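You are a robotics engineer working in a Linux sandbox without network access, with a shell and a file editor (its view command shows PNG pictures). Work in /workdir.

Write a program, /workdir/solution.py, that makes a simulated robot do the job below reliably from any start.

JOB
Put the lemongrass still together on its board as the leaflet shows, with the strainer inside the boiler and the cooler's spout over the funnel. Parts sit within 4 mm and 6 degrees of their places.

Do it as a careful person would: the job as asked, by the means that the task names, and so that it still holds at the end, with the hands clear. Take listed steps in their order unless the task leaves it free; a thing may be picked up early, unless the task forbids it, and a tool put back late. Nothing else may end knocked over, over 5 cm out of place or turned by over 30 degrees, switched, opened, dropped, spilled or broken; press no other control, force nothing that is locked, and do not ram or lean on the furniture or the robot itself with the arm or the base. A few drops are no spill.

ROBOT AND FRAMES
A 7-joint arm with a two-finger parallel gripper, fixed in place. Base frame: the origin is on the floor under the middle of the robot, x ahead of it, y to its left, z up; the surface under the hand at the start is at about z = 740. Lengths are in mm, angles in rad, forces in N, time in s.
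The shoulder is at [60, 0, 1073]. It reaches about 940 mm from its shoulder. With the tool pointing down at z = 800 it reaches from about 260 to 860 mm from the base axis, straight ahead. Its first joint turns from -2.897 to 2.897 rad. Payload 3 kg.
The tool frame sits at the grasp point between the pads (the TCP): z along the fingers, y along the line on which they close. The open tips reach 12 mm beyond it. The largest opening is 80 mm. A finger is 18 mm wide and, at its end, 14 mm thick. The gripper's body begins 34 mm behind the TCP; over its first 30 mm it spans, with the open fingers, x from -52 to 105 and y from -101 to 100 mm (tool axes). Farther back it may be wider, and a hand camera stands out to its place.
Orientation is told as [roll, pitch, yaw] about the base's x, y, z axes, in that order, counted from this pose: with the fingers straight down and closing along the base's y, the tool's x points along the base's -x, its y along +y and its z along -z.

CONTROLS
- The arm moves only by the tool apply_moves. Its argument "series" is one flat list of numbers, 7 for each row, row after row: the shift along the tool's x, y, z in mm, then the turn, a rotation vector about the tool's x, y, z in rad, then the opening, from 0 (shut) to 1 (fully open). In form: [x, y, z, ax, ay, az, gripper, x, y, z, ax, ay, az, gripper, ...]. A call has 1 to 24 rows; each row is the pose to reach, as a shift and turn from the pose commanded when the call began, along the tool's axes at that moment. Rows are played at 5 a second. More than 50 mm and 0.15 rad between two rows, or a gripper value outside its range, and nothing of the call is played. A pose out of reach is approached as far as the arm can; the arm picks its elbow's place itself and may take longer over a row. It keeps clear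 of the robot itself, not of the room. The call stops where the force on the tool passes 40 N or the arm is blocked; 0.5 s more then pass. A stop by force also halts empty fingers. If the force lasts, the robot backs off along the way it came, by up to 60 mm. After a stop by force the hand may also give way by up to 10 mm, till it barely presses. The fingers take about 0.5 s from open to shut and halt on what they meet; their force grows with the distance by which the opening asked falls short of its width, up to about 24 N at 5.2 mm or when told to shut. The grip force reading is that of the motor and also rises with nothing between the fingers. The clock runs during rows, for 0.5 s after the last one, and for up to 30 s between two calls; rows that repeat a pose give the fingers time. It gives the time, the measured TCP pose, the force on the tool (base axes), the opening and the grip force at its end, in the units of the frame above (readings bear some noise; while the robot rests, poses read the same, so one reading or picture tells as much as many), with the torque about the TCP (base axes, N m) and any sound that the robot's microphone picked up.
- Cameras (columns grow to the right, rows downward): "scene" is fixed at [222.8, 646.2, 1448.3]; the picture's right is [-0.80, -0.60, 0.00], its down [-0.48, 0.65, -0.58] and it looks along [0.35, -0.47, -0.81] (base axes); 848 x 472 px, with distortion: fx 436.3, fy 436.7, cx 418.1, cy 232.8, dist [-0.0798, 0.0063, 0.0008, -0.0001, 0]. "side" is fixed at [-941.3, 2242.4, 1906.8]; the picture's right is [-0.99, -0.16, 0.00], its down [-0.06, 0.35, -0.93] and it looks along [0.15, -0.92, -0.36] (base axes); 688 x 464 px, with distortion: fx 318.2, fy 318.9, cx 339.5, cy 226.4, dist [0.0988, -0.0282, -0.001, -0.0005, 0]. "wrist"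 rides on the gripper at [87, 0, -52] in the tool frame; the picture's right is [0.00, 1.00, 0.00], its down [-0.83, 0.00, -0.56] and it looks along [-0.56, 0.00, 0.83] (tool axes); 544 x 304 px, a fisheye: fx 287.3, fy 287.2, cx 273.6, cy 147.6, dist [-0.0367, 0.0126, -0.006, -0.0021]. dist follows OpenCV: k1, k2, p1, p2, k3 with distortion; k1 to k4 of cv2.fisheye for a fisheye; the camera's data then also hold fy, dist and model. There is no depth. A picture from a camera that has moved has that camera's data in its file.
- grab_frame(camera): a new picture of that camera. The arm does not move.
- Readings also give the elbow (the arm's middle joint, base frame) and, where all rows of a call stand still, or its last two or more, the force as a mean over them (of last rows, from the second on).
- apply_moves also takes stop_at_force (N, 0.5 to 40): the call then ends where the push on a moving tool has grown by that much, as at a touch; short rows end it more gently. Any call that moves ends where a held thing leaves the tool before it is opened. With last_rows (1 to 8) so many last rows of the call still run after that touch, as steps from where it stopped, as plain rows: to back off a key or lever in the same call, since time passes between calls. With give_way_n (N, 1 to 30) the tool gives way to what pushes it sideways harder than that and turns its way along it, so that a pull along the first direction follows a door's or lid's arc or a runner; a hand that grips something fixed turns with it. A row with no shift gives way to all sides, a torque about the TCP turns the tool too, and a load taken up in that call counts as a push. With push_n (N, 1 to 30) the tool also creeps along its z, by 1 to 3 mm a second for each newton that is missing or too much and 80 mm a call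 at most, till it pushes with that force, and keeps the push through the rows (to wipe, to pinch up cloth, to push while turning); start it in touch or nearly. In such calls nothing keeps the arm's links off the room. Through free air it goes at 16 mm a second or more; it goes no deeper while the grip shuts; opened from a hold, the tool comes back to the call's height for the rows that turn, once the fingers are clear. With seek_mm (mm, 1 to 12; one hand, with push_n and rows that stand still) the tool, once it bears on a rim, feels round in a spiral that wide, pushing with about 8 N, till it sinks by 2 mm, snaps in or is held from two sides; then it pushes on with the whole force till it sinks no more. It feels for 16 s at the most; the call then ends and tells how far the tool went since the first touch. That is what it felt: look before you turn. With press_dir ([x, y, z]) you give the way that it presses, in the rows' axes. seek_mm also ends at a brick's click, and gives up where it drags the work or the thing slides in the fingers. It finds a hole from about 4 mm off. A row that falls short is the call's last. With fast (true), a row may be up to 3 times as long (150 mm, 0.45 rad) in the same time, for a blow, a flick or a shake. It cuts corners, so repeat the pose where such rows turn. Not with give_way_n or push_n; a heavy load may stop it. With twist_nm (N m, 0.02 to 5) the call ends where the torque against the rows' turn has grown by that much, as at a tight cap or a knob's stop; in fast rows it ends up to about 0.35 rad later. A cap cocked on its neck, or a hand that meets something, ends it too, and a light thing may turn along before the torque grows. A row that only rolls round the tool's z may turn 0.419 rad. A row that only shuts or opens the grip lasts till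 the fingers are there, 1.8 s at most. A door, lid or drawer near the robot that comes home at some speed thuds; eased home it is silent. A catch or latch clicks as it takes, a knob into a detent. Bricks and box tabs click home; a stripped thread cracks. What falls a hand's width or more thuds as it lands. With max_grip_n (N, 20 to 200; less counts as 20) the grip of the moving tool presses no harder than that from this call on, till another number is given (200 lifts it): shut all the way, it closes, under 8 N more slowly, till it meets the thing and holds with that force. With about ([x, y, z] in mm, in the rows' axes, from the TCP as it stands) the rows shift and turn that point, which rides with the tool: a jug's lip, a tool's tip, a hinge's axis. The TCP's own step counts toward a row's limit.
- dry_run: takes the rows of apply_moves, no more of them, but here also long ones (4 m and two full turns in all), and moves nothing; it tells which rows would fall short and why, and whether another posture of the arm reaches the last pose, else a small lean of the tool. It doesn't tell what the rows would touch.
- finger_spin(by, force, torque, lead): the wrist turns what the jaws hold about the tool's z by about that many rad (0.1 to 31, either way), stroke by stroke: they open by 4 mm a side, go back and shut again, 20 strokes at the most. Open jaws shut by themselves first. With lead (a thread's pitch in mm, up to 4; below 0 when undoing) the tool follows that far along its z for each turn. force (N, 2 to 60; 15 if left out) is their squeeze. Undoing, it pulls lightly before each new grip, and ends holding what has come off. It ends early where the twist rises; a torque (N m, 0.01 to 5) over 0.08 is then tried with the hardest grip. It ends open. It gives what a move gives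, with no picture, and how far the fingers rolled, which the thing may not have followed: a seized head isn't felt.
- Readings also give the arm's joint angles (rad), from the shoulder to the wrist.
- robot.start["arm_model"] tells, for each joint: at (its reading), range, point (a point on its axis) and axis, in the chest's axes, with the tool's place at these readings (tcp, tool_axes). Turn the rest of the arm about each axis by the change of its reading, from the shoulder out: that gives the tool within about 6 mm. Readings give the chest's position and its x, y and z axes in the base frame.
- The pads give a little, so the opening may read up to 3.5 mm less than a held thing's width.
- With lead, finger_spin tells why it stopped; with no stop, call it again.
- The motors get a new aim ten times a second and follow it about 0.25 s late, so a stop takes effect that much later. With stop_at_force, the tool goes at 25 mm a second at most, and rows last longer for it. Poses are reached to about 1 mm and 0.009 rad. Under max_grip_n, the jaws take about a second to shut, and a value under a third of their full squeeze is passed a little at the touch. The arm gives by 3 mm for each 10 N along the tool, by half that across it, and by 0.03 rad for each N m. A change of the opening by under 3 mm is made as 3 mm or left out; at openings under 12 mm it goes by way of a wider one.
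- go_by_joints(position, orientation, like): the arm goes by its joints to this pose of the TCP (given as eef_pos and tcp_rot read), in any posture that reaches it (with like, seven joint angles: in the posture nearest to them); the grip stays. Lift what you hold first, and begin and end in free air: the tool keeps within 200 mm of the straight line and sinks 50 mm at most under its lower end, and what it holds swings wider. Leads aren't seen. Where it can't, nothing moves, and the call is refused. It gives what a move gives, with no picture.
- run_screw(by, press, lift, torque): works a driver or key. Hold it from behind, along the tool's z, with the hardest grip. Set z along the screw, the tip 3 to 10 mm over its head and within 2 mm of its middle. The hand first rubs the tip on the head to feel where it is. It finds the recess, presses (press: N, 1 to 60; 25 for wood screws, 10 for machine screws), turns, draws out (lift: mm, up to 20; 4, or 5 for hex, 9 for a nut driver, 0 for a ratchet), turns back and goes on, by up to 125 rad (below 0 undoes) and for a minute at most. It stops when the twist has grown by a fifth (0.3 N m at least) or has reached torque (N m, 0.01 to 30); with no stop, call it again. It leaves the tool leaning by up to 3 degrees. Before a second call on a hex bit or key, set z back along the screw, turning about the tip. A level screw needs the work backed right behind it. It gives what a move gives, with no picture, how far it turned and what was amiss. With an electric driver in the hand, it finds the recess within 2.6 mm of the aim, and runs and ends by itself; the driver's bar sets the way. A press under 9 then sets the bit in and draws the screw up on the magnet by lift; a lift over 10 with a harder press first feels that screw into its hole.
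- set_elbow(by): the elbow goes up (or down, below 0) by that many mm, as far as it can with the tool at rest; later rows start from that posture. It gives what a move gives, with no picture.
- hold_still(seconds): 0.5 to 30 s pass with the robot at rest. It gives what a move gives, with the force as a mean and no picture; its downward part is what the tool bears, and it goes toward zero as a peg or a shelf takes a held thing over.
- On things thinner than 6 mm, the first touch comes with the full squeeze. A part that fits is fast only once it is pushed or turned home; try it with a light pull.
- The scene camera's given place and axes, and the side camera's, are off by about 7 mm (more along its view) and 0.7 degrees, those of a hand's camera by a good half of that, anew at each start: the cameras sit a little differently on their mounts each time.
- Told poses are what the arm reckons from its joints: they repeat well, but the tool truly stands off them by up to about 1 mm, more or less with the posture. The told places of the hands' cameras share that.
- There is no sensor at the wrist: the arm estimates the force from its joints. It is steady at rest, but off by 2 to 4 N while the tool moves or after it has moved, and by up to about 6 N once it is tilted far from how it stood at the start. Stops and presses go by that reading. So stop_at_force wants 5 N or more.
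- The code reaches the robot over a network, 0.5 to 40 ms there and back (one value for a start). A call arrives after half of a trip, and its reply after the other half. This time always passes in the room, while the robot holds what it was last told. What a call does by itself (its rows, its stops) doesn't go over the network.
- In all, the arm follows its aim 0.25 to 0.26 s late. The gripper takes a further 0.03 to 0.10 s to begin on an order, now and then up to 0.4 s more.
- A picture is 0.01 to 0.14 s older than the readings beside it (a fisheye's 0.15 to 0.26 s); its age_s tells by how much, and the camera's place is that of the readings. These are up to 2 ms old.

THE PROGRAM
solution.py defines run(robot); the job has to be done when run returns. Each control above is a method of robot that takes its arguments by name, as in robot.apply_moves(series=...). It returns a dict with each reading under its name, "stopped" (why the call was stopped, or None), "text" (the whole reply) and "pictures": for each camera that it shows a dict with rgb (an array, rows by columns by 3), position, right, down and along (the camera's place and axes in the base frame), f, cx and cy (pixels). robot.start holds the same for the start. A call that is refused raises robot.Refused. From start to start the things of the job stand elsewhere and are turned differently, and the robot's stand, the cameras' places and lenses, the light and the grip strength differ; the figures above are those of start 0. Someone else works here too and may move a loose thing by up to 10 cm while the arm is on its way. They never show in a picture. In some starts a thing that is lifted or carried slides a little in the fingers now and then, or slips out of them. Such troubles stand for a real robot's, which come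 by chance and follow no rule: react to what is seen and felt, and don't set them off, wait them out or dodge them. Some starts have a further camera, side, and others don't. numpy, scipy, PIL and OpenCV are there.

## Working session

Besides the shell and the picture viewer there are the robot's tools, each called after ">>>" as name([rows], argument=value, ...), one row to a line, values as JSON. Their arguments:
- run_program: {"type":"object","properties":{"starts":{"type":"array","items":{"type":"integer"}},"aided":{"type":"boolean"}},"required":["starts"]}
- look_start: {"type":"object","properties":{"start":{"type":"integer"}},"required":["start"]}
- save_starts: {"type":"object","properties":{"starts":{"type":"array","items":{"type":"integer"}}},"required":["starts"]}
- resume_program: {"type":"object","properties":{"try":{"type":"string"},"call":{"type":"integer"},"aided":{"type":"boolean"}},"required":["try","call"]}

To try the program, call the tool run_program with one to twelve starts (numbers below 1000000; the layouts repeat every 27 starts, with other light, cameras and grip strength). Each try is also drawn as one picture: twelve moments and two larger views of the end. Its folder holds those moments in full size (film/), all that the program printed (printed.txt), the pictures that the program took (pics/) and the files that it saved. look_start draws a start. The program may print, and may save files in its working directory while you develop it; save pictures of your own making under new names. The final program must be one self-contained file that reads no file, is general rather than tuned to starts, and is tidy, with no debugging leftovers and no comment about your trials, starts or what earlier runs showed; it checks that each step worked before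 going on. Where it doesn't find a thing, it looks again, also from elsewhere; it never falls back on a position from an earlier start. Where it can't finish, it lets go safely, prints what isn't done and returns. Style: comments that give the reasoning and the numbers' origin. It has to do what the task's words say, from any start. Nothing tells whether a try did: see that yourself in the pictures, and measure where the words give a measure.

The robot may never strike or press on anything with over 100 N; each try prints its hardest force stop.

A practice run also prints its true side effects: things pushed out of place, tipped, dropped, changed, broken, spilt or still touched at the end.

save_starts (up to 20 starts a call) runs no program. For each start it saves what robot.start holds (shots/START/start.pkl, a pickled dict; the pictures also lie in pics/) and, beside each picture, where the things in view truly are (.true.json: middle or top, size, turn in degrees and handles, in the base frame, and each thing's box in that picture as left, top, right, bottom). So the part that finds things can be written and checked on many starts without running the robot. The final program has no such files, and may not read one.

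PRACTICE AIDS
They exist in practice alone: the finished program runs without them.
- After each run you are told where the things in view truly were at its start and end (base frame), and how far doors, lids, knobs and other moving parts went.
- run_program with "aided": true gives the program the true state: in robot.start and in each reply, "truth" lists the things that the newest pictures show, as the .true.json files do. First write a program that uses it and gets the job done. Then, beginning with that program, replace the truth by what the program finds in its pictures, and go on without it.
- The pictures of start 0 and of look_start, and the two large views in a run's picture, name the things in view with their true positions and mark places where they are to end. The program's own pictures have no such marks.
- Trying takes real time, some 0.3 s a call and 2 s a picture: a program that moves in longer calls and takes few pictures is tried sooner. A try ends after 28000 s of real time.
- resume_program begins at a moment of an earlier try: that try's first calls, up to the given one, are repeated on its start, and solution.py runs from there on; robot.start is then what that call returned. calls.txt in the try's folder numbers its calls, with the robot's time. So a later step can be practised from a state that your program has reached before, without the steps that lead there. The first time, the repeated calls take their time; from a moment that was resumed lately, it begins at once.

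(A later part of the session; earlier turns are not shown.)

```bash
cd /workdir; cat src/60_plan.py src/45_find.py dev/t_run.py dev/sum.sh dev/lib.py
```

```text
# ----------------------------------------------------------------------------
# Choosing grips and ways.  Costs are plain numbers: about 3 is easy, 10 barely does.
# ----------------------------------------------------------------------------

SPINS = pose(axes=about(2, np.radians(np.arange(0, 360, 15))))
STANDOFF = 80.0  # from this far back the camera looks straight at what the fingers will take
LIFT = 25.0      # draws a stem out of the drilled block with room to spare
ROOM = 20.0      # kept round the hand and its load on their way
# Where on the pads (tool x, z) the middle of a hold may lie: the deeper, the farther a part can slide.
PAD_SPOTS = [(0, -2), (0, 2.5), (0, 4.5), (0, 6.5), (0, 8), (-4, 2.5), (4, 2.5), (-4, 8), (4, 8)]

# cost: of taking and of leaving.  place: the part's pose.  tool: the tool's pose in the part's frame.
Grip = collections.namedtuple("Grip", "cost place tool width opening")
NO_GRIP = Grip(np.inf, None, None, 0, 0)


def backed(tools, distance):
    return tools @ pose((0, 0, -distance))


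def spun(name, place):
    """A pose and those that are the same to a round part, one of them with its y axis level."""
    if not is_round(name):
        return place[None]
    bearing = np.arctan2(place[1, 2], place[0, 2]) if lean(place) > 0.01 else heading(place)
    return pose(place[:3, 3], about(2, bearing) @ about(1, lean(place))) @ SPINS


@functools.cache
def grips(name, spare):
    """For each hold, the tool's poses (in the part's frame) in which only the pads touch, and their costs."""
    found, part = [], [(SHAPES[name], np.eye(4))]
    leans = pose(axes=tool_axes(0, np.radians(np.arange(-140, 141, 10)), 0))
    spots = np.insert(np.array(PAD_SPOTS, float), 1, 0, axis=1)
    for frame, width, worse in PARTS[name].holds:
        tools = frame @ SPINS[:1 if is_round(name) else None, None, None] @ leans[:, None] @ pose(-spots)
        cost = np.broadcast_to(worse + (spots[:, 2] + 2 + abs(spots[:, 0])) / 5, tools.shape[:3])
        # The pads' flat ends some 4 mm behind the TCP; a band that lies across them there is rolled out.
        firm = np.broadcast_to((abs(leans[:, 2, 2, None]) > 0.8) | (spots[:, 2] > 0), cost.shape)
        tools, cost, opening = tools[firm], cost[firm], min(width + 2 * spare, 80)
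        hand = np.vstack([finger_balls(opening), HAND_BALLS])
        for riders, back in (finger_balls(width + 6), 0), (hand, 0), (hand, 13), (hand, 30):
            clear = riding_gaps(backed(tools, back), riders, part) > 1.4
            tools, cost = tools[clear], cost[clear]
        found.append((tools, cost, width, opening))
    return found


def stretch(tools, rise):
    """The cost of tool poses for the arm alone: infinite out of reach, and growing with the tool's lean."""
    flat = tools.reshape(-1, 4, 4)
    slant = np.pi - lean(flat)
    cost, fair = np.full(len(flat), np.inf), slant < 1.45
    spare = np.min([posture(station).spare for station in
                    (flat[fair], backed(flat[fair], STANDOFF), shifted(flat[fair], UP * rise))], axis=0)
    cost[fair] = np.where(spare < 0, np.inf, 2 * np.exp(-abs(spare) / 0.15) + 2 * slant[fair])
    return cost.reshape(tools.shape[:-2])


def strain(places, grip, opening, rise, things, failed):
    """The cost of taking or leaving a part at poses; infinite where it won't do.

    The hand comes and goes along its own axis when empty, and straight up or down by `rise` when loaded.
    Poses like those in `failed` cost more, so that a second try differs from the first.
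    """
    tools = places @ grip
    cost, fingers = stretch(tools, rise), finger_balls(opening)
    for distance, angle in (apart(tools, tool) for tool in failed):
        cost += 3 * np.exp(-(distance / 100) ** 2 - (angle / 0.4) ** 2)
    tight = np.zeros(cost.shape)
    for station in (tools, backed(tools, STANDOFF / 3), backed(tools, STANDOFF), shifted(tools, UP * rise)):
        alive = np.isfinite(cost + tight)
        body, tips = arm_gaps(station[alive], things), riding_gaps(station[alive], fingers, things)
        tight[alive] = np.maximum(tight[alive], np.where((body < 3) | (tips < 1), np.inf,
                                                         6 * np.exp(-abs(body) / 10) + 3 * np.exp(-abs(tips) / 4)))
    alive = np.isfinite(cost + tight)
    eyes = (tools @ pose(CAMERA_AT))[alive][:, :3, 3]
    feet = np.broadcast_to(places, tools.shape)[alive][:, :3, 3]
    sight = gaps(np.linspace(eyes, feet, 20, axis=1)[:, :-2] + UP * rise, 0.0, things)
    tight[alive] += np.clip(1 - sight / 15, 0, 1.5) * 4  # the camera has to see where the part's foot goes
    return cost + tight


def best_grip(name, place, goals, things, failed=(), spare=9.0):
    """The grip that suits best both for taking a part and for leaving it at one of some goals.

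    spare: between each open finger and the part; 9 mm is more than a first look is ever off.
    """
    places, rise, best = spun(name, place), PARTS[name].rise, NO_GRIP
    for tools, own, width, opening in grips(name, spare):
        bound = own + stretch(places @ tools[:, None], LIFT).min(1)
        fair = np.isfinite(bound)
        bound[fair] += stretch(goals @ tools[fair, None], rise).min(1)
        order = np.argsort(bound)
        for batch in np.array_split(order, len(order) * (len(places) + len(goals)) // 200 + 1):
            batch = batch[bound[batch] < best.cost - 0.3]  # the easiest first, till none can beat the best
            if not len(batch):
                continue
            taking = strain(places, tools[batch, None], opening, LIFT, things, failed)
            cost = own[batch] + taking.min(1)
            fair = cost < best.cost
            cost[fair] += strain(goals, tools[batch[fair], None], opening, rise, things, failed).min(1)
            k = cost.argmin()
            if cost[k] < best.cost:
                best = Grip(cost[k], places[taking[k].argmin()], tools[batch[k]], width, opening)
    return best


def route(start, end, riders, things, risk=None):
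    """Legs of a way between two poses that keeps the arm and what rides with it clear; or None.

    With a load, `risk` tells what dropping it would cost along a path, and the way stays as low as it can.
    """
    def room(path, among=things):
        return np.minimum(arm_gaps(path, among), riding_gaps(path, riders, among))

    def effort(path):
        lengths, angles = apart(path[1:], path[:-1])
        return (np.maximum(lengths, 250 * angles) * (risk(path[1:]) if risk else 1)).sum()

    def harmless(leg):  # out of a tight spot, or into one, it gets no tighter
        rooms = [room(leg, [thing for thing in things if (thing[0] is Beyond) == flat]) for flat in (True, False)]
        spare = posture(leg).spare
        return all(clear.min() > min(clear[0], ROOM) - 4 for clear in rooms) and spare.min() > min(spare[0], 0) - 0.05

    def over(ground):
        """The lowest path with room above a line of poses, climbing by 2 in 1 at the most."""
        along = np.append(0, np.cumsum(np.linalg.norm(np.diff(ground[:, :2, 3], axis=0), axis=1) + 1))
        path = ground.copy()
        for _ in range(40):
            path[:, 2, 3] = (path[:, 2, 3] - 2 * abs(along - along[:, None])).max(1)
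            lack = ROOM - room(path)
            if lack.max() <= 0:
                return path if posture(path).spare.min() > -0.05 else None
            path[lack > 0, 2, 3] += np.minimum(lack[lack > 0] + 4, 40)
        return None

    for pulls in (0, 0), (70, 0), (0, 70), (70, 70), (160, 160):  # towards the robot, from under what overhangs
        first, last = (shifted(tool, pull * unit((SHOULDER - tool[:3, 3]) * [1, 1, 0]) + pull * UP / 2)
                       for tool, pull in zip((start, end), pulls))
        distance, angle = apart(first, last)
        middle = swung(first, last, int(distance / 15 + angle / 0.12) + 4)
        if risk:
            middle[1:-1, 2, 3] = TABLE + ROOM - (middle[1:-1, 2, :3] @ riders[:, :3].T).min(1)
        side = np.outer(np.sin(np.linspace(0, np.pi, len(middle))), unit(np.cross(UP, (last - first)[:3, 3])))
        ways = []
        for bulge in (0, 60, -60, 130, -130, 210, -210):
            path = over(shifted(middle, bulge * side)) if abs(bulge) <= distance and (risk or not ways) else None
            if path is not None:
                out, back = straight(start, path[0], 15), straight(end, path[-1], 15)
                if harmless(out) and harmless(back):
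                    ways.append([out, path, back[::-1]])
        if ways:
            legs = min(ways, key=lambda legs: effort(np.vstack(legs)))
            return [leg for leg in legs if max(apart(leg, leg[0])[0].max(), 50 * apart(leg[0], leg[-1])[1]) > 0.5]
    return None

# ----------------------------------------------------------------------------
# Finding things: patches that are not background propose places, edges confirm them.
# ----------------------------------------------------------------------------

# Middle and spread of the backgrounds' tints, counted from the table's, which takes out the light's colour.
BLUE = (0.0, 0.0, -0.05), (0.06, 0.03, 0.3)
WOOD = (-0.86, -0.03, -0.14), (0.16, 0.025, 0.16)
WOODEN = ("board", "block")
CELL = 5.0


def table_tints(views):
    """The table is the bluest large surface in view."""
    tints = np.vstack([view.tints[view.free > 0][::7] for view in views])
    return np.median(tints[tints[:, 0] > np.percentile(tints[:, 0], 92) - 0.12], axis=0)


def likeness(view, surface, blue):
    """Per pixel, 1 within two spreads of a surface's tints, fading to 0 at three."""
    middle, spread = np.float32(surface)
    return np.clip(3 - np.linalg.norm((view.tints - blue - middle) / spread, axis=-1), 0, 1)


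def covered(view, at):
    """1 where the picture shows one of these things."""
    mask = np.zeros(view.free.shape, np.uint8)
    for name, place in at.items():
        cv2.fillConvexPoly(mask, cv2.convexHull(view.project(carry(place, SHAPES[name].skin)).astype(np.int32)), 1)
    return cv2.dilate(mask, np.ones((5, 5), np.uint8)).astype(np.float32)


@functools.cache
def filling(name):
    """Points spread through a thing."""
    shape = SHAPES[name]
    points = np.random.default_rng(0).uniform(shape.skin.min(0), shape.skin.max(0), (60000, 3))
    return points[shape.distance(points) < 0]


def overlap(name, place, at):
    """The share of a thing that a pose would put well inside other things."""
    points = carry(place, filling(name)[:200])
    return sum(np.mean(SHAPES[other].distance(carry(inverse(at[other]), points)) < -2) for other in at)


def resting(name, places, level):
    """Poses raised or lowered until the thing touches a level."""
    lowest = (places[..., 2, :3] @ SHAPES[name].skin.T).min(-1) + places[..., 2, 3]
    return shifted(places, np.multiply.outer(level - lowest, UP))


def stances(name, tumbled):
    """For each way in which a thing may rest on the table or on wood, its poses as it is turned round."""
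    if not tumbled:
        return [pose(axes=about(2, np.radians(np.arange(0, 360, 360 if is_round(name) else 6))))]
    # The cooler may lie on any side, the pipe on two; the pipe is thin, so it is turned in finer steps.
    tilts = np.radians(np.arange(15, 181, 15) if is_round(name) else [75, 90, 105])
    rolls = np.radians({"cooler": np.arange(0, 360, 45), "pipe": [90, 270]}.get(name, [0]))
    turns = about(2, np.radians(np.arange(0, 360, 6 if name == "pipe" else 15)))
    found = stances(name, False)
    for tilt, roll in itertools.product(tilts, rolls):
        axes = turns @ about(1, tilt) @ about(2, roll)
        found.append(resting(name, pose(-axes @ SHAPES[name].middle, axes), 0.0))
    return found + [shifted(turned, 18 * UP) for turned in found]


def relief(name, stance, layers, half):
    """Cells (x, y, layer) of a thing's upper surface, and cells as high in a band round it."""
    cells = np.rint(carry(stance, filling(name)) / CELL - [0, 0, 0.5]).astype(int) + [half, half, 0]
    top = np.full((2 * half + 1, 2 * half + 1), -1, np.float32)
    np.maximum.at(top, tuple(cells[:, :2].T), cells[:, 2].clip(0))
    band = np.where(cv2.dilate(top, np.ones((3, 3))) < 0, cv2.dilate(top, np.ones((7, 7))), -1)
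    for heights in (top, band):
        places = np.argwhere((heights >= 0) & (heights < layers))
        places = np.random.default_rng(0).permutation(places)[:100]
        yield np.column_stack([places, heights[tuple(places.T)].astype(int)])


class Space:
    """Cells of the room over a rectangle of the table, and where they fall in some views."""

    def __init__(self, views, blue, frame, half, height):
        self.frame, self.views = frame, views
        lines = [np.arange(0, height + 1, CELL)] + [np.arange(-h, h + 1, CELL) for h in half]
        self.cells = carry(frame, np.stack(np.meshgrid(*lines, indexing="ij"), -1)[..., [1, 2, 0]])
        self.seen = []
        for view in views:
            pixels = view.project(self.cells.reshape(-1, 3)).astype(np.float32)
            inside = np.flatnonzero(sample(view.free, pixels) > 0.99)
            self.seen.append((inside, pixels[inside], likeness(view, BLUE, blue), likeness(view, WOOD, blue)))

    def bare(self, at):
        """For each cell, the share of the views in which it shows the table or the known things' wood."""
        sums = np.zeros((self.cells[..., 0].size, 2), np.float32)
        for view, (inside, pixels, table, wood) in zip(self.views, self.seen):
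            counts = 1 - covered(view, {name: at[name] for name in at if name not in WOODEN})
            bare = np.maximum(table, wood * covered(view, {name: at[name] for name in at if name in WOODEN}))
            sums[inside] += sample(np.dstack([bare * counts, counts]), pixels)
        return ((sums[:, 0] + 0.3) / (sums[:, 1] + 0.5)).reshape(self.cells.shape[:3])

    def propose(self, name, tumbled, at):
        """Scores and poses, the best first: where a thing's top hides the background and its surroundings don't."""
        half = int(np.linalg.norm(SHAPES[name].skin, axis=1).max() / CELL) + 12
        filled = 1 - np.pad(self.bare(at), ((0, 0), (half, half), (half, half)), mode="edge")
        rows, columns = self.cells.shape[1:3]
        found = []
        for turns in stances(name, tumbled):
            score = np.zeros((len(turns), rows, columns), np.float32)
            for k, stance in enumerate(turns):
                for cells, weight in zip(relief(name, stance, len(filled), half), (1.0, -0.8)):
                    score[k] += weight / len(cells) * sum(filled[z, x:x + rows, y:y + columns] for x, y, z in cells)
            peaks = (score == ndimage.maximum_filter(score, 5, mode=("wrap", "nearest", "nearest"))) & (score > 0.1)
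            found += [(score[k, x, y], (0, x, y), turns[k]) for k, x, y in np.argwhere(peaks)]
        for score, cell, stance in sorted(found, key=lambda entry: -entry[0]):
            place = pose(self.cells[cell], self.frame[:3, :3]) @ stance
            if overlap(name, place, at) < 0.25:
                yield score, place


def find_table(views, blue):
    """The table top's frame (x along it, y away from the robot) and half its length and depth."""
    space = Space(views, blue, upright(400, 0, TABLE), (1000, 1300), 0)
    labels, _ = ndimage.label(ndimage.binary_opening(space.bare({})[0] > 0.62, iterations=2))
    top = space.cells[0, labels == np.bincount(labels[labels > 0]).argmax(), :2]
    middle, size, angle = cv2.minAreaRect(top.astype(np.float32))
    yaw = np.radians(angle) + np.pi / 2 * (size[1] > size[0])
    yaw += np.pi * (np.dot(middle, [-np.sin(yaw), np.cos(yaw)]) < 0)
    return upright(*middle, TABLE, yaw), np.array([max(size), min(size)]) / 2


def clearest(views, name, place, others, least=0.0):
    """Up to four views that show most of a thing's outline, and at least that share of the thing."""
    points = carry(place, SHAPES[name].skin[::10])
    shares = [np.mean(sample(view.free, view.project(points)) > 0.99) for view in views]
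    sizes = [share / np.linalg.norm(points.mean(0) - view.camera[:3, 3]) for share, view in zip(shares, views)]
    views = [views[k] for k in np.argsort(sizes)[-7:] if shares[k] > least]
    counts = [len(view.outline(SHAPES[name], place, others, pitch=6.0)[0]) for view in views]
    best = np.argsort(counts)[-4:]
    return [views[k] for k in best] if sum(counts[k] for k in best) > 12 + 6 * len(best) else []  # not mere slivers


def confirm(name, guess, views, at, tumbled):
    """Fit a rough pose to the edges; returns the score and the pose."""
    shape, others = SHAPES[name], [(SHAPES[other], at[other]) for other in at]
    views = clearest(views, name, guess, others)
    if not views:
        return 0.0, guess
    span = 24 if name == "leaflet" else 12
    place, _ = slide(shape, guess, views, span, span / 8, others)
    tipping = 0.15 * tumbled
    freedom = [4, 4, 4 * (name in PARTS), tipping, tipping, 0.15 * (tumbled or not is_round(name))]
    place, score = fit(shape, place, views, freedom, others, reaches=(6, 4, 3, 2, 1.5))
    return score * (overlap(name, place, at) < 0.15), place


def settled(name, place, at):
    """A fitted pose without the small errors that the table and a flat foot rule out."""
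    if lean(place) < 0.06:
        place = upright(*place[:3, 3], heading(place))
    down = resting(name, place, TABLE)
    on_table = place[2, 3] - down[2, 3] < 6 and not overlap(name, down, {wood: at[wood] for wood in WOODEN if wood in at})
    return down if name in PARTS and on_table else place


def find(name, space, at, tumbled=False, guesses=(), barred=()):
    """The score and pose of a thing's best fit among some guesses and the places that a space proposes.

    barred: spots that have been looked at closely before.
    """
    fresh = (entry for entry in itertools.chain([(0.7, guess) for guess in guesses], space.propose(name, tumbled, at))
             if all(np.linalg.norm(carry(entry[1], SHAPES[name].middle) - spot) > 40 for spot in barred))
    fits = [(likely, *confirm(name, guess, space.views, at, tumbled))
            for likely, guess in itertools.islice(fresh, 40 if tumbled else 8)]
    return max(fits, key=lambda entry: entry[1] * (1 + entry[0]), default=(0, 0.0, None))[1:]

import pickle, time, traceback
NAMES={'still board':'board','spirit lamp':'lamp','black pot stand':'stand','copper boiler':'boiler','lemongrass strainer':'strainer','copper dome':'dome','amber bottle':'bottle','small funnel':'funnel','copper cooler':'cooler','copper pipe':'pipe','thermometer':'thermometer','drilled block':'block','leaflet':'leaflet'}
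def true_pose(t):
    n=NAMES[t['name']]; y=np.radians(t['yaw']); P=upright(*t['centre'][:2],t['foot_top_z'][0],y)
    if n=='cooler': P=P@pose((-24,0,0))
    return P
F=open('log.txt','w')
def log(*a): print(*a,file=F,flush=True)
def f1(v): return '('+' '.join('%.1f'%x for x in v)+')'
class Spy:
    """Passes calls on; keeps the truth for the log only."""
    def __init__(s,r): s.r=r; s.start=r.start; s.Refused=r.Refused; s.T={}; s.raw={}; s.note(r.start); s.shots=[]; s.n=0; s.last=r.start; s.tag=''; s.hook=None
    def note(s,rep):
        for t in rep.get('truth') or []:
            if t['name'] in NAMES: s.T[NAMES[t['name']]]=true_pose(t); s.raw[NAMES[t['name']]]=t
    def grab_frame(s,**k):
        rep=s.r.grab_frame(**k); s.n+=1; s.note(rep); j=s.job
        s.shots.append(dict(pic=rep['pictures']['wrist'],truth=rep.get('truth'),tool=j.arm.tool,width=j.arm.width,held=j.held,in_hand=j.in_hand,at=dict(j.at),lost=dict(j.lost),done=set(j.done),blue=j.blue,table=j.table,half=j.half,mount=j.mount.copy(),n=s.n,tag=s.tag)); return rep
    def go_by_joints(s,**k):
        q=s.last['joint angles']; rep=s.r.go_by_joints(**k); s.n+=1; s.last=rep; log('      unwind',s.n,f1(q),f1(rep['joint angles']),rep['stopped']); return rep
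    def apply_moves(s,**k):
        if s.hook: s.hook(s,k)
        rep=s.r.apply_moves(**k); s.n+=1; s.last=rep
        extra=[l for l in rep['text'].split('\n') if not l.startswith(('t:','eef_pos','tcp_rot','contact_force','moment','width','grasp_force','joint','elbow','chest','mean'))]
        if rep['stopped'] or any(extra): log('      call',s.n,'t',rep['t'],'|'.join(extra).replace('the force on the tool changed by as much as was asked; the commanded pose now lies on the row\'s line, as far along as the tool got','force')[:130],'F',rep['contact_force'],'w',rep['width'])
        return rep
_catch=Arm.catch_up
def catch(s,tool):
    if not s.stopped: log('      catch up','%.1f %.3f'%apart(s.tool,tool),f1(s.joints))
    return _catch(s,tool)
Arm.catch_up=catch
class Dev(Job):
    troubles=0
    def err(s,name,place):
        T=s.robot.T.get(name)
        if T is None: return 'tilt %.0f'%np.degrees(lean(place))
        t=s.robot.raw[name]
        if t['tilt']>4: return 'mid %s true %s tilt %.0f/%d'%(f1(carry(place,SHAPES[name].middle)),f1(t['centre']),np.degrees(lean(place)),t['tilt'])
        return 'err '+f1((place-T)[:3,3])+('' if is_round(name) else ' yaw %.1f'%np.degrees(wrap(heading(place)-heading(T))))+' tilt %.0f/%d'%(np.degrees(lean(place)),t['tilt'])
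    def note(s,t):
        log('TROUBLE',s.robot.n,str(t)[:75],f1(s.arm.tool[:3,3])); s.troubles+=1
        if s.troubles>7: raise RuntimeError('too many')
    def locate(s,name,*a):
        was=s.at[name]; ok=super().locate(name,*a)
        log('   locate',s.robot.n,name,ok,'%.2f'%s.score,'moved',f1((s.at[name]-was)[:3,3]),s.err(name,s.at[name])); return ok
    def check_hand(s,view):
        was=s.in_hand; ok=super().check_hand(view) or ""
        log('   hand',s.robot.n,ok,'%.2f'%s.score,'slid',f1((s.in_hand-was)[:3,3]),f1(np.degrees(Rotation.from_matrix(s.in_hand[:3,:3]@was[:3,:3].T).as_rotvec())),s.err(s.held,view.tool@s.in_hand),'w',s.arm.width); return ok
    def examine(s,name,views):
        was=s.at[name]; ok=super().examine(name,views); p=s.at.get(name,s.lost.get(name))
        d,a=misfit(name,p,seat_of(name,s.at)) if all(o in s.at for o in supports(name)) else (-1,0)
        log('   examine',s.robot.n,name,ok,'%.2f'%s.score,'misfit %.1f %.1f'%(d,np.degrees(a)),s.err(name,p)); return ok
    def lose(s,name):
        log('   lose',s.robot.n,name,s.err(name,s.at[name])); return super().lose(name)
    def put_back(s):
        log('   back'); return super().put_back()
    def inspect(s):
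        s.robot.tag='inspect'; return super().inspect()
    def study(s,name):
        s.robot.tag='study '+name; r=super().study(name); log('   study',s.robot.n,name,'%.2f'%s.score,s.err(name,s.at[name])); return r
    def seek(s,name,*a):
        s.robot.tag='seek '+name; r=super().seek(name,*a); log('   seek',s.robot.n,name,'%.2f'%s.score,s.err(name,s.at[name])); return r
    def take(s,name,grip):
        s.robot.tag=name; log(name,'call',s.robot.n,'t',s.robot.last['t'],'cost %.1f lean %.0f pitch %.0f width %.0f'%(grip.cost,np.degrees(np.pi-lean(grip.place@grip.tool)),np.degrees(np.pi-lean(grip.tool)),grip.width)); return super().take(name,grip)
    def lower(s,goal):
        r=super().lower(goal); log('   lower %.1f'%r); return r
    def put_down(s,goals):
        log('   aside'); return super().put_down(goals)
    def release(s,place):
        n=s.held; super().release(place); T=s.robot.T
        if n in T and 'board' in T: log('   rel',f1(carry(inverse(T['board']),T[n][:3,3])),'yaw %.0f'%np.degrees(wrap(heading(T[n])-heading(T['board']))))
def run(robot):
    spy=Spy(robot); job=spy.job=Dev(spy); spy.tag='survey'; t0=time.process_time()
    if 'HOOK' in globals(): spy.hook=HOOK
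    try:
        job.survey()
        log('survey',spy.n,'cpu %.0f'%(time.process_time()-t0),'mount',f1(job.mount[:3,3]),f1(np.degrees(Rotation.from_matrix(job.mount[:3,:3]).as_rotvec())),' '.join(n[:4]+' '+job.err(n,job.at[n]) for n in job.at if n in spy.T and (apart(job.at[n],spy.T[n])[0]>2.5 or n in('cooler','pipe'))))
        job.build(); job.stand_back(); T=spy.T; log('final',' '.join('%s %.1f'%(n[:4],misfit(n,T[n],seat_of(n,T))[0]) for n in PARTS))
    except Exception: log(traceback.format_exc()); print('crash')
    print(len(job.done),job.troubles); log('end',len(job.done),'t',spy.last['t'],'cpu %.0f'%(time.process_time()-t0))
    pickle.dump(spy.shots,open('shots.pkl','wb'))
#!/bin/bash
# usage: sum.sh RUN
for d in /workdir/runs/$1_start*; do echo "== $(basename $d) $(grep -h '^end' $d/log.txt) $(grep -h '^final' $d/log.txt | tr ' ' '\n' | grep '^[0-9]' | sort -n | tail -1)"; grep "TROUBLE\|Error\|   seek\|   lose" $d/log.txt | sed 's/the arm stopped short (stopped in row//; s/ the command.*//' | cut -c1-${2:-120} | head -${3:-8}; done
import glob, pickle, sys, os
for f in sorted(glob.glob('/workdir/src/*.py')):
    exec(compile(open(f).read(),f,'exec'))
sys.path.insert(0,'/workdir/dev')
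from mont import mont
from base import rpy2R
NAMES={'still board':'board','spirit lamp':'lamp','black pot stand':'stand','copper boiler':'boiler','lemongrass strainer':'strainer','copper dome':'dome','amber bottle':'bottle','small funnel':'funnel','copper cooler':'cooler','copper pipe':'pipe','thermometer':'thermometer','drilled block':'block','leaflet':'leaflet'}
def true_pose(t):
    n=NAMES[t['name']]; y=np.radians(t['yaw']); P=upright(*t['centre'][:2],t['foot_top_z'][0],y)
    if n=='cooler': P=P@pose((-24,0,0))
    return P
def load(run):
    S=pickle.load(open(f'/workdir/runs/{run}/shots.pkl','rb')); mount=np.eye(4); out=[]
    for tag,r in S:
        if 'arm' not in r: continue
        v=View(r['pictures']['wrist'],pose(r['arm']['eef_pos'],rpy2R(r['arm']['tcp_rot'])),r['arm'].get('width',80),mount)
        v.tag=NAMES.get(tag,tag); v.truth={NAMES[t['name']]:true_pose(t) for t in r['truth'] if t['name'] in NAMES}; out.append(v)
    return out,mount
def draw(v,items,sc=4,crop=None,pad=12,size=None):
    px=[v.outline(s,p,o,2.5)[1:] for s,p,o in items]
    allp=np.vstack([p for p,n in px]+[np.zeros((0,2))])
    H,W=v.rgb.shape[:2]
    if crop is None and len(allp): crop=[max(0,int(allp[:,0].min()-pad)),max(0,int(allp[:,1].min()-pad)),min(W,int(allp[:,0].max()+pad)),min(H,int(allp[:,1].max()+pad))]
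    if crop is None: crop=[0,0,W,H]
    if size: sc=size/max(crop[2]-crop[0],crop[3]-crop[1])
    im=(v.rgb*(0.6+0.4*v.free[...,None]))[crop[1]:crop[3],crop[0]:crop[2],::-1].astype(np.uint8)
    im=cv2.resize(im,None,fx=sc,fy=sc,interpolation=cv2.INTER_CUBIC)
    for p,n in px:
        if not len(p): continue
        gap,cl=v.edge_near(p,n,1.5)
        for q,g,c in zip(p,gap,cl):
            cv2.circle(im,tuple(np.rint(((q-crop[:2]+0.5)*sc-0.5)*8).astype(int)),8,(0,255,0) if c>0.3 and abs(g)<0.6 else (255,0,255),-1,cv2.LINE_AA,3)
    return np.ascontiguousarray(im[::-1,::-1])
def shots(run):
    S=pickle.load(open(glob.glob(f'/workdir/runs/{run}*/shots.pkl')[0],'rb')); out=[]
    for s in S:
        v=View(s['pic'],s['tool'],s['width'],S[-1]['mount'],[(SHAPES[s['held']],s['tool']@s['in_hand'])] if s['held'] else [])
        v.s=s; v.tag=s['tag']; v.n=s['n']; v.raw={NAMES[t['name']]:t for t in (s['truth'] or []) if t['name'] in NAMES}; v.truth={n:true_pose(t) for n,t in v.raw.items()}; out.append(v)
    return out
def show(V,cols=4,w=480,fn='a',overlay=False):
    ims=[]
    for v in V:
        if overlay:
            at=dict(v.s['at']); th=[(SHAPES[n],p) for n,p in at.items()]
            im=draw(v,[(s,p,th) for s,p in th+v.load],sc=w/544,crop=[0,0,544,304])
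        else: im=np.ascontiguousarray(cv2.resize(v.rgb[::-1,::-1,::-1].astype(np.uint8),(w,int(w*304/544)),interpolation=cv2.INTER_AREA if w<544 else cv2.INTER_CUBIC))
        cv2.putText(im,f'{v.n} {v.tag}',(4,16),0,0.55,(0,0,255),2); ims.append(im)
    cv2.imwrite(f'/workdir/viz/{fn}.jpg',mont(ims,cols))
def surveys(fn='/workdir/dev/surveys.pkl'):
    for name,pics,T in pickle.load(open(fn,'rb')):
        m=np.eye(4); yield name,[View(p,p['tool'],80,m) for p in pics],T,m
```

```bash
cd /workdir; cat src/20_shapes.py src/40_vision.py
```

```text
# ----------------------------------------------------------------------------
# Geometry.  A pose is a 4 x 4 matrix; lengths are in mm.
# ----------------------------------------------------------------------------

UP = np.array([0.0, 0.0, 1.0])


def unit(v):
    return v / (np.linalg.norm(v, axis=-1, keepdims=True) + 1e-12)


def dot(first, second):
    return (first * second).sum(-1)


def turn(vector):
    return Rotation.from_rotvec(vector).as_matrix()


def about(axis, angle):
    """The turn (or a stack of turns) about the x, y or z axis."""
    return turn(np.multiply.outer(angle, np.eye(3)[axis]))


def pose(position=(0, 0, 0), axes=np.eye(3)):
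    matrix = np.zeros(np.broadcast_shapes(np.shape(position)[:-1], np.shape(axes)[:-2]) + (4, 4))
    matrix[..., :3, :3], matrix[..., :3, 3], matrix[..., 3, 3] = axes, position, 1.0
    return matrix


def upright(x, y, z, yaw=0.0):
    return pose((x, y, z), about(2, yaw))


def inverse(matrix):
    return pose(-matrix[:3, :3].T @ matrix[:3, 3], matrix[:3, :3].T)


def carry(matrix, points):
    return np.asarray(points, float) @ matrix[:3, :3].T + matrix[:3, 3]


def shifted(matrix, shift):
    return pose(matrix[..., :3, 3] + shift, matrix[..., :3, :3])


def apart(first, second):
    """Distance and angle between poses."""
    trace = (first[..., :3, :3] * second[..., :3, :3]).sum((-2, -1))
    return np.linalg.norm(first[..., :3, 3] - second[..., :3, 3], axis=-1), np.arccos(np.clip((trace - 1) / 2, -1, 1))


def heading(matrix):
    return np.arctan2(matrix[1, 0], matrix[0, 0])


def lean(matrix):
    return np.arccos(np.clip(matrix[..., 2, 2], -1, 1))


def wrap(angle):
    return (angle + np.pi) % (2 * np.pi) - np.pi


def to_segments(points, starts, ends):
    """Distance from each point to the nearest of some line segments."""
    along = ends - starts
    offset = points[..., None, :] - starts
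    share = np.clip((offset * along).sum(-1) / (along * along).sum(-1), 0, 1)
    return np.linalg.norm(offset - share[..., None] * along, axis=-1).min(-1)


# Each solid tells how far points are from it (negative inside) and which
# edges, as points with their directions, an eye at some place could see.

class Turned:
    """A solid of revolution; its outline (radius, height) runs up the outside."""

    CELL, BORDER = 0.5, 12.0
    CREASE = np.radians(42)  # gentler bends are shaded smoothly and show no line

    def __init__(self, outline, at=0.0):
        self.outline = np.array(outline, float)
        self.at = np.array([at, 0.0, 0.0])
        self.step = np.roll(self.outline, -1, 0) - self.outline
        self.normal = unit(self.step[:, ::-1] * [1, -1])
        before = np.roll(self.step, 1, 0)
        self.bend = wrap(np.arctan2(*self.step.T[::-1]) - np.arctan2(*before.T[::-1]))
        self.low = np.array([0.0, self.outline[:, 1].min() - self.BORDER])
        self.high = self.outline.max(0) + self.BORDER
        grid = np.stack(np.meshgrid(*(np.arange(a, b + 1, self.CELL) for a, b in zip(self.low, self.high)),
                                    indexing="ij"), -1)
        walls = (self.outline[:, 0] > 0) | (self.step[:, 0] != 0)
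        starts, ends = self.outline[walls], (self.outline + self.step)[walls]
        r, z = grid[..., :1], grid[..., 1:] + 1e-6
        crossing = starts[:, 0] + (z - starts[:, 1]) * (ends - starts)[:, 0] / ((ends - starts)[:, 1] + 1e-9)
        inside = (((starts[:, 1] > z) != (ends[:, 1] > z)) & (r < crossing)).sum(-1) % 2
        self.table = to_segments(grid, starts, ends) * (1 - 2 * inside)

    def distance(self, points):
        local = points - self.at
        flat = np.stack([np.hypot(local[..., 0], local[..., 1]), local[..., 2]], -1)
        near = np.clip(flat, self.low, self.high)
        cell = np.rint((near - self.low) / self.CELL).astype(int)
        return np.hypot(*np.moveaxis(flat - near, -1, 0)) + self.table[cell[..., 0], cell[..., 1]]

    def edges(self, eye, spacing):
        x, y, height = eye - self.at
        away, bearing = np.hypot(x, y) + 1e-6, np.arctan2(y, x)
        points, directions = [], []
        for k, (r, z) in enumerate(self.outline):
            if r > 0:  # the circle through this corner: a crease, or part of the silhouette
                angle = bearing + np.linspace(0, 2 * np.pi, max(10, int(2 * np.pi * r / spacing)), endpoint=False)
                sight = np.stack([away * np.cos(angle - bearing) - r, np.full(len(angle), height - z)], -1)
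                faces = sight @ self.normal[[k - 1, k]].T > 0
                shown = faces.any(1) if abs(self.bend[k]) > self.CREASE else faces[:, 0] != faces[:, 1]
                angle = angle[shown if self.bend[k] > 0 else shown & faces.all(1)]
                points.append(np.stack([r * np.cos(angle), r * np.sin(angle), np.full(len(angle), z)], -1))
                directions.append(np.stack([-np.sin(angle), np.cos(angle), 0 * angle], -1))
            out, up = self.normal[k]
            grazing = (out * r + up * (z - height)) / (out * away) if out > 0.05 else 2
            if abs(grazing) < 1:  # the two lines along which the eye grazes this wall
                count = max(1, int(np.linalg.norm(self.step[k]) / spacing))
                line = self.outline[k] + (np.arange(count)[:, None] + 0.5) / count * self.step[k]
                for angle in bearing + np.arccos(grazing) * np.array([-1, 1]):
                    axes = np.array([[np.cos(angle), np.sin(angle), 0], UP])
                    points.append(line @ axes)
                    directions.append(np.tile(unit(self.step[k]) @ axes, (count, 1)))
        return np.vstack(points) + self.at, np.vstack(directions)


class Tube:
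    """A round bar along a line of points (x, z) in the part's middle plane."""

    def __init__(self, line, radius):
        self.line, self.radius = np.insert(np.array(line, float), 1, 0.0, axis=1), radius

    def distance(self, points):
        return to_segments(points, self.line[:-1], self.line[1:]) - self.radius

    def edges(self, eye, spacing):
        middles, directions = along_lines(self.line[:-1], self.line[1:], spacing)
        side = self.radius * unit(np.cross(directions, middles - eye))
        angle = np.linspace(0, 2 * np.pi, max(8, int(2 * np.pi * self.radius / spacing)), endpoint=False)
        rim = np.column_stack([np.cos(angle), np.sin(angle), 0 * angle])
        ends = [end + self.radius * rim for end in self.line[[0, -1]] if end[2] == 0]  # those that it stands on
        return (np.vstack([middles + side, middles - side, *ends]),
                np.vstack([directions, directions] + [np.cross(UP, rim)] * len(ends)))


class Slab:
    """A box of the given size about a pose."""

    def __init__(self, size, place):
        self.half, self.place = np.array(size) / 2, place

    def distance(self, points):
        beyond = np.abs(carry(inverse(self.place), points)) - self.half
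        return np.linalg.norm(np.maximum(beyond, 0), axis=-1) + np.minimum(beyond.max(-1), 0)

    def edges(self, eye, spacing):
        top = self.half * [[-1, -1, 1], [1, -1, 1], [1, 1, 1], [-1, 1, 1]]
        corners = carry(self.place, np.vstack([top, top * [1, 1, -1]]))
        return along_lines(corners, corners[[1, 2, 3, 0, 5, 6, 7, 4]], 2 * spacing)


def along_lines(starts, ends, spacing):
    points, directions = [], []
    for start, end in zip(starts, ends):
        count = max(1, int(np.linalg.norm(end - start) / spacing))
        points.append(start + (np.arange(count)[:, None] + 0.5) / count * (end - start))
        directions.append(np.tile(unit(end - start), (count, 1)))
    return np.vstack(points), np.vstack(directions)


class Shape:
    """Solids in a thing's own frame, whose origin is at its foot."""

    error = 0.5  # mm by which an outline may be off

    def __init__(self, *solids):
        self.solids = solids
        eyes = 500 * np.array([[1, 0, 0], [-1, 0, 0], [0, 1, 0], [0, -1, 0], [0.1, 0, 1], [0.1, 0, -1]])
        self.skin = np.vstack([solid.edges(eye, 8.0)[0] for solid in solids for eye in eyes])
        self.middle = (self.skin.min(0) + self.skin.max(0)) / 2
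        self.radius = np.linalg.norm(self.skin - self.middle, axis=1).max()

    def distance(self, points):
        return np.min([solid.distance(points) for solid in self.solids], axis=0)

    def hides(self, points, eye, slack=0.5):
        """Which of the points this shape hides from the eye (all in its own frame)."""
        way = unit(eye - points)
        nearest = ((self.middle - points) * way).sum(1)
        passes = np.linalg.norm(points + nearest[:, None] * way - self.middle, axis=1) < self.radius
        gone = np.maximum(1.5, nearest - self.radius)
        end = np.minimum(nearest + self.radius, np.linalg.norm(eye - points, axis=1))
        hidden = np.zeros(len(points), bool)
        active = np.flatnonzero(passes & (gone < end))
        while len(active):  # each ray strides on by the room that it has
            room = self.distance(points[active] + gone[active, None] * way[active])
            hidden[active] = room < -slack
            gone[active] += np.maximum(room, 1.5)
            active = active[~hidden[active] & (gone[active] < end[active])]
        return hidden

    def edges(self, eye, spacing):
        points, directions = (np.vstack(part) for part in zip(*(s.edges(eye, spacing) for s in self.solids)))
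        shown = ~self.hides(points, eye)
        return points[shown], directions[shown]


class Beyond:
    """All that lies behind a pose's x-y plane: the table under its top, or a wall."""

    middle, radius = np.zeros(3), np.inf

    @staticmethod
    def distance(points):
        return points[..., 2]

# ----------------------------------------------------------------------------
# Pictures of the wrist camera, and fitting shapes to their edges.
# ----------------------------------------------------------------------------

def sample(image, pixels):
    """The image's values at any array of (column, row) places."""
    flat = pixels.reshape(-1, 2).astype(np.float32)
    padded = np.resize(flat, (-(-len(flat) // 512) or 1, 512, 2)) if len(flat) else np.zeros((1, 1, 2), np.float32)
    values = cv2.remap(image, padded, None, cv2.INTER_LINEAR)
    return values.reshape(-1, *image.shape[2:])[:len(flat)].reshape(*pixels.shape[:-1], *image.shape[2:])


class View:
    """One picture.  `mount` is shared by all views: how the camera truly sits."""

    def __init__(self, picture, tool, opening, mount, load=()):
        self.rgb = picture["rgb"].astype(np.float32)
        left, _, right = np.linalg.svd(np.array([picture[k] for k in ("right", "down", "along")]).T)
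        self.told = pose(picture["position"], left @ right)
        self.focal = np.array([picture["f"], picture["fy"]])
        self.centre = np.array([picture["cx"], picture["cy"]])
        self.bend = np.append(np.array(picture["dist"])[::-1], 1.0)
        self.tool, self.mount, self.load = tool, mount, list(load)
        self.free = self.unobstructed(opening)

    @property
    def camera(self):
        return self.told @ self.mount

    def lens(self, local):
        """Pixels of points in the camera's frame (OpenCV's fisheye model)."""
        across = np.hypot(local[..., 0], local[..., 1]) + 1e-9
        angle = np.arctan2(across, local[..., 2])
        reach = angle * np.polyval(self.bend, np.minimum(angle, 1.2) ** 2)
        return local[..., :2] * (reach / across)[..., None] * self.focal + self.centre

    def project(self, points):
        return self.lens(carry(inverse(self.camera), points))

    def rays(self, pixels):
        """Directions in the base frame in which some pixels look."""
        flat = (pixels - self.centre) / self.focal
        angle = reach = np.linalg.norm(flat, axis=1, keepdims=True) + 1e-9
        for _ in range(5):
            angle = reach / np.polyval(self.bend, angle ** 2)
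        return np.hstack([flat / reach * np.sin(angle), np.cos(angle)]) @ self.camera[:3, :3].T

    def unobstructed(self, opening):
        """1 where the picture shows the room, 0 on the fingers and the dark corners."""
        rows, columns = self.rgb.shape[:2]
        free = np.zeros((rows, columns), np.uint8)
        cv2.circle(free, tuple(int(c) for c in self.centre), int(self.focal[0] * 1.0), 1, -1)
        for side in (-1, 1):
            for near, far in zip(FINGER, FINGER[1:]):
                corners = [(x * half, side * (opening / 2 + y), z)
                           for z, half, *ys in (near, far) for x in (-1, 1) for y in ys]
                hull = cv2.convexHull(self.project(carry(self.tool, corners)).astype(np.int32))
                cv2.fillConvexPoly(free, hull, 0)
        return cv2.erode(free, np.ones((7, 7), np.uint8), borderValue=0).astype(np.float32)

    def grain(self):
        """Per pixel, the doubled direction of the edge there, of length up to 1."""
        smooth = cv2.GaussianBlur(self.rgb, (0, 0), 0.7)
        dx, dy = (cv2.Sobel(smooth, cv2.CV_32F, k, 1 - k) / 8 for k in (1, 0))
        xx, yy, xy = (dx * dx).sum(-1), (dy * dy).sum(-1), (dx * dy).sum(-1)
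        return np.dstack([xx - yy, 2 * xy]) * (self.free / (xx + yy + 8.0 ** 2))[..., None]

    def tints(self):
        """Per pixel: blue against red, green against both, and brightness, all as logarithms."""
        red, green, blue = np.log(cv2.GaussianBlur(self.rgb, (0, 0), 0.8) + 8).transpose(2, 0, 1)
        return np.dstack([blue - red, green - (red + blue) / 2, (red + green + blue) / 3])

    def outline(self, shape, place, others=(), pitch=3.0):
        """The shape's visible edge points (own frame), their pixels and normals."""
        eye = carry(inverse(place), self.camera[:3, 3])
        spacing = pitch * np.linalg.norm(eye - shape.middle) / self.focal[0]
        points, directions = shape.edges(eye, spacing)
        world = carry(place, points)
        pixels = self.project(world)
        tangent = self.project(carry(place, points + directions)) - pixels
        keep = (sample(self.free, pixels) > 0.99) & (np.linalg.norm(tangent, axis=1) > 0.3 * pitch / spacing)
        for other, where in [*others, *self.load]:
            if other is shape:
                continue
            back = inverse(where)
            keep[keep] = ~other.hides(carry(back, world[keep]), carry(back, self.camera[:3, 3]), slack=-0.7)
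        return points[keep], pixels[keep], unit(tangent[keep][:, ::-1] * [1, -1])

    def agreement(self, pixels, normals):
        """Near 1 where the picture has an edge with that normal, 0 on average elsewhere."""
        doubled = np.stack([normals[..., 0] ** 2 - normals[..., 1] ** 2, 2 * normals[..., 0] * normals[..., 1]], -1)
        return (sample(self.grain, pixels) * doubled).sum(-1)

    def edge_near(self, pixels, normals, reach):
        """How far along each normal the likeliest edge lies, and how clear it is (0 to 1)."""
        steps = np.arange(-reach - 1.0, reach + 1.01, 0.25)
        across = pixels[:, None] + steps[:, None] * normals[:, None]
        along = normals[:, None, ::-1] * [1, -1]
        colours = sum(sample(self.rgb, across + k * along) for k in (-1, 0, 1)) / 3
        slope = np.linalg.norm(colours[:, 6:] - colours[:, :-6], axis=-1) / 1.5
        before, here, after, steps = slope[:, :-2], slope[:, 1:-1], slope[:, 2:], steps[4:-4]
        merit = np.where((here >= before) & (here > after), np.sqrt(here), 0) * np.exp(-(steps / reach) ** 2)
        best = np.arange(len(pixels)), merit.argmax(1)
        before, here, after = before[best], here[best], after[best]
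        fine = 0.125 * (after - before) / np.maximum(2 * here - before - after, 1e-6)
        return steps[best[1]] + np.clip(fine, -0.2, 0.2), np.clip((here - 5) / 15, 0, 1) * (merit[best] > 0)


class Portrait:
    """All the edges that one picture shows on a thing, to be fitted like a shape from about the same place.

    A held part is so near the camera that its drawn outline, which is a little off, would mislead.
    """

    error = 0.0

    def __init__(self, view, shape, place):
        self.middle = shape.middle
        lines = cv2.Canny(cv2.GaussianBlur(view.rgb, (0, 0), 0.8).astype(np.uint8), 25, 50, L2gradient=True)
        pixels = np.argwhere(lines * view.free > 0)[::2, ::-1].astype(float)
        angle = np.arctan2(*sample(view.grain, pixels).T[::-1]) / 2
        normals = np.column_stack([np.cos(angle), np.sin(angle)])
        pixels += view.edge_near(pixels, normals, 1.0)[0][:, None] * normals
        rays, beside = (view.rays(pixels + k * normals[:, ::-1] * [1, -1]) @ place[:3, :3] for k in (0, 1))
        along = carry(inverse(place), view.camera[:3, 3]) + np.arange(20, 220)[:, None] * rays[:, None]
        room = shape.distance(along).clip(0)
        on = room.min(1) < 1
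        self.points, self.directions = along[on, room[on].argmin(1)], unit(beside - rays)[on]

    def edges(self, eye, spacing):
        return self.points, self.directions


def nudged(matrix, change, pivot):
    """A pose shifted by change[:3] and turned by change[3:] about a pivot, in the base frame."""
    spin = turn(change[3:])
    return pose(pivot + spin @ (matrix[:3, 3] - pivot) + change[:3], spin @ matrix[:3, :3])


def edge_equations(view, shape, place, others, reach, pivot, axes=np.eye(3)):
    """Weighted rows of a least-squares step: by the thing's pose, by the camera's mount, and the gaps."""
    points, pixels, normals = view.outline(shape, place, others)
    # An edge counts as met within 0.8 px, or within the shape's own error where that shows larger.
    coarse = max(1, shape.error * view.focal[0] / np.linalg.norm(carry(place, shape.middle) - view.camera[:3, 3]) / 0.8)
    gap, clear = view.edge_near(pixels, normals, max(reach, 1.5 * coarse))
    world = carry(place, points)
    local = carry(inverse(view.camera), world)
    by_local = np.stack([((view.lens(local + 0.1 * axis) - pixels) * normals).sum(1) / 0.1 for axis in np.eye(3)], 1)
    by_world = by_local @ view.camera[:3, :3].T
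    by_pose = np.hstack([by_world @ axes, np.cross(world - pivot, by_world) @ axes])
    by_mount = -np.hstack([by_local, np.cross(local, by_local)])
    # Neighbouring points err alike, so a long outline counts for less than its points' number.
    weight = np.sqrt(clear / (1 + (gap / (0.3 * reach * coarse)) ** 2) / (0.4 ** 2 + 0.08 ** 2 * len(gap))) / coarse
    hits = clear * (np.abs(gap) < 0.8 * coarse)
    return by_pose * weight[:, None], by_mount * weight[:, None], gap * weight, hits


def fit(shape, guess, views, freedom, others=(), axes=np.eye(3), reaches=(3, 2, 1.5, 1.5)):
    """Draw a pose to the edges in some views.

    freedom: how far the guess may be off, along and about the three axes.
    Returns the pose and the share of the outline that lies on edges.
    """
    place, total = guess, np.zeros(6)
    prior = np.diag(1 / np.maximum(freedom, 1e-6))
    for reach in reaches:
        pivot = carry(place, shape.middle)
        rows, _, gaps, hits = (np.concatenate(part) for part in zip(
            *(edge_equations(view, shape, place, others, reach, pivot, axes) for view in views)))
        change = np.linalg.lstsq(np.vstack([rows, prior]), np.append(gaps, -prior @ total), rcond=None)[0]
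        total += change
        place = nudged(place, np.append(axes @ change[:3], axes @ change[3:]), pivot)
    return place, hits.sum() / (len(hits) + 10)


def slide(shape, guess, views, span, step, others=(), axes=np.eye(3)[:2]):
    """The shift of a pose, within a span along some axes, that fits the edges best, and its score."""
    line = np.arange(-span, span + 0.01, step)
    shifts = np.stack(np.meshgrid(*[line] * len(axes)), -1).reshape(-1, len(axes))
    score, count = np.zeros(len(shifts)), 0
    for view in views:
        points, _, normals = view.outline(shape, guess, others, pitch=4.0)
        score += view.agreement(view.project(carry(guess, points) + (shifts @ axes)[:, None]), normals).sum(1)
        count += len(points)
    best = score.argmax()
    return shifted(guess, shifts[best] @ axes), score[best] / (count + 10)


def calibrate(sightings, mount):
    """Find the camera's true seat from things seen in several views; changes mount in place.

    sightings: lists [shape, pose, views, others, freedom]; the poses are improved too.
    """
    total = np.zeros((len(sightings) + 1, 6))
    freedom = np.array([s[4] for s in sightings] + [[4, 4, 4, 0.01, 0.01, 0.01]])  # the maker's tolerance
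    prior = np.diag(1 / np.maximum(freedom.ravel(), 1e-6))
    for reach in (5, 4, 3, 2, 1.5, 1.5):
        rows, gaps = [prior], [-prior @ total.ravel()]
        for k, (shape, place, views, others, _) in enumerate(sightings):
            for view in views:
                by_pose, by_mount, gap, _ = edge_equations(view, shape, place, others, reach, place[:3, 3])
                row = np.zeros((len(gap), total.size))
                row[:, 6 * k:6 * k + 6], row[:, -6:] = by_pose, by_mount
                rows.append(row)
                gaps.append(gap)
        change = np.linalg.lstsq(np.vstack(rows), np.concatenate(gaps), rcond=None)[0].reshape(-1, 6)
        total += change
        for sighting, step in zip(sightings, change):
            sighting[1] = nudged(sighting[1], step, sighting[1][:3, 3])
        mount[:] = mount @ pose(change[-1, :3], turn(change[-1, 3:]))
```

```bash
cd /workdir; ls runs | tail -20; cat runs/018_start12/log.txt | head; tail -5 runs/018_start12/calls.txt | cut -c1-200; ls runs/018_start12; head -20 runs/015_start12/log.txt | cut -c1-200; df -h . | tail -1; free -m
```

```text
014_start1
014_start2
014_start4
014_start5
014_start6
014_start8
015_start1
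015_start10
015_start12
015_start2
015_start5
015_start6
016_start12
017_start12
018_start1
018_start10
018_start12
018_start19
018_start23
018_start24
      unwind 15 (-0.4 -0.6 -0.7 2.4 -0.4 1.3 0.3) (-1.0 -0.5 -0.1 2.4 -0.1 1.2 0.0) None
      unwind 23 (0.1 -0.6 0.6 2.4 0.3 1.2 -0.3) (0.5 -0.5 0.2 2.4 0.1 1.2 -0.1) None
survey 38 cpu 27 mount (2.5 -1.0 -1.7) (0.1 -0.2 -0.5) leaf err (7.1 -0.0 -0.0) yaw -1.0 tilt 0/0 cool err (0.8 0.7 -0.0) yaw 0.7 tilt 0/0 pipe err (1.1 0.5 0.1) yaw -0.5 tilt 0/0
34 64.2 s grab_frame
35 67.3 s apply_moves
36 67.3 s grab_frame
37 71.3 s apply_moves
38 71.3 s grab_frame
calls.txt
film
film.png
log.txt
pics
printed.txt
solution.py
      unwind 15 (-0.3 -0.6 -0.7 2.4 -0.4 1.3 0.3) (-1.0 -0.5 -0.1 2.4 -0.1 1.2 0.1) None
      unwind 23 (0.1 -0.6 0.5 2.4 0.3 1.2 -0.3) (0.5 -0.5 0.2 2.4 0.1 1.2 -0.1) None
survey 39 cpu 27 mount (2.8 -0.1 -1.7) (0.2 -0.3 -0.5) leaf err (7.0 0.1 0.0) yaw -0.9 tilt 0/0 cool err (1.0 0.7 0.1) yaw 62.9 tilt 0/0 pipe err (1.1 0.5 -0.0) yaw -0.6 tilt 0/0
thermometer call 39 t 75.7 cost 0.6 lean 0 pitch 0 width 36
   locate 42 thermometer True 0.67 moved (0.5 0.5 0.0) err (1.7 1.1 0.3) tilt 0/0
   locate 44 thermometer True 0.66 moved (-0.2 -0.1 0.0) err (1.5 1.0 0.3) tilt 0/0
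   hand 50  0.65 slid (0.0 -0.2 -0.1) (0.0 0.0 0.0) err (1.2 0.7 0.9) tilt 0/0 w 35.8
   aside
   hand 53  0.79 slid (-0.2 0.1 0.1) (0.4 -0.1 0.4) err (1.2 0.6 0.3) tilt 0/0 w 35.8
      call 56 t 150.1 stopped in row 9: force F [-1.0, -1.0, -0.8] w 35.8
   lower 0.4
   locate 60 thermometer True 0.54 moved (0.1 0.6 0.0) err (1.1 0.8 0.0) tilt 0/0
   rel (-433.8 19.4 0.0) yaw 150
lamp call 60 t 154.0 cost 3.7 lean 0 pitch 0 width 50
   locate 62 lamp True 0.72 moved (0.2 1.0 0.0) err (0.9 1.2 0.3) tilt 0/0
   locate 64 lamp True 0.69 moved (-0.2 -0.4 0.0) err (0.7 0.8 0.3) tilt 0/0
   lose 64 funnel err (0.6 -0.4 0.1) tilt 0/0
TROUBLE 66 the lamp could not be taken: things are not where they were (525.8 546.0 843.3)
   locate 90 board True 0.54 moved (0.2 0.2 0.0) err (0.9 0.4 0.1) yaw -0.3 tilt 0/0
   seek 101 funnel 0.80 err (1.3 -0.4 0.0) tilt 0/0
/dev/vda        252G  4.3G   77G   6% /
               total        used        free      shared  buff/cache   available
Mem:            3984         342        3440          13         427        3642
Swap:              0           0           0
```

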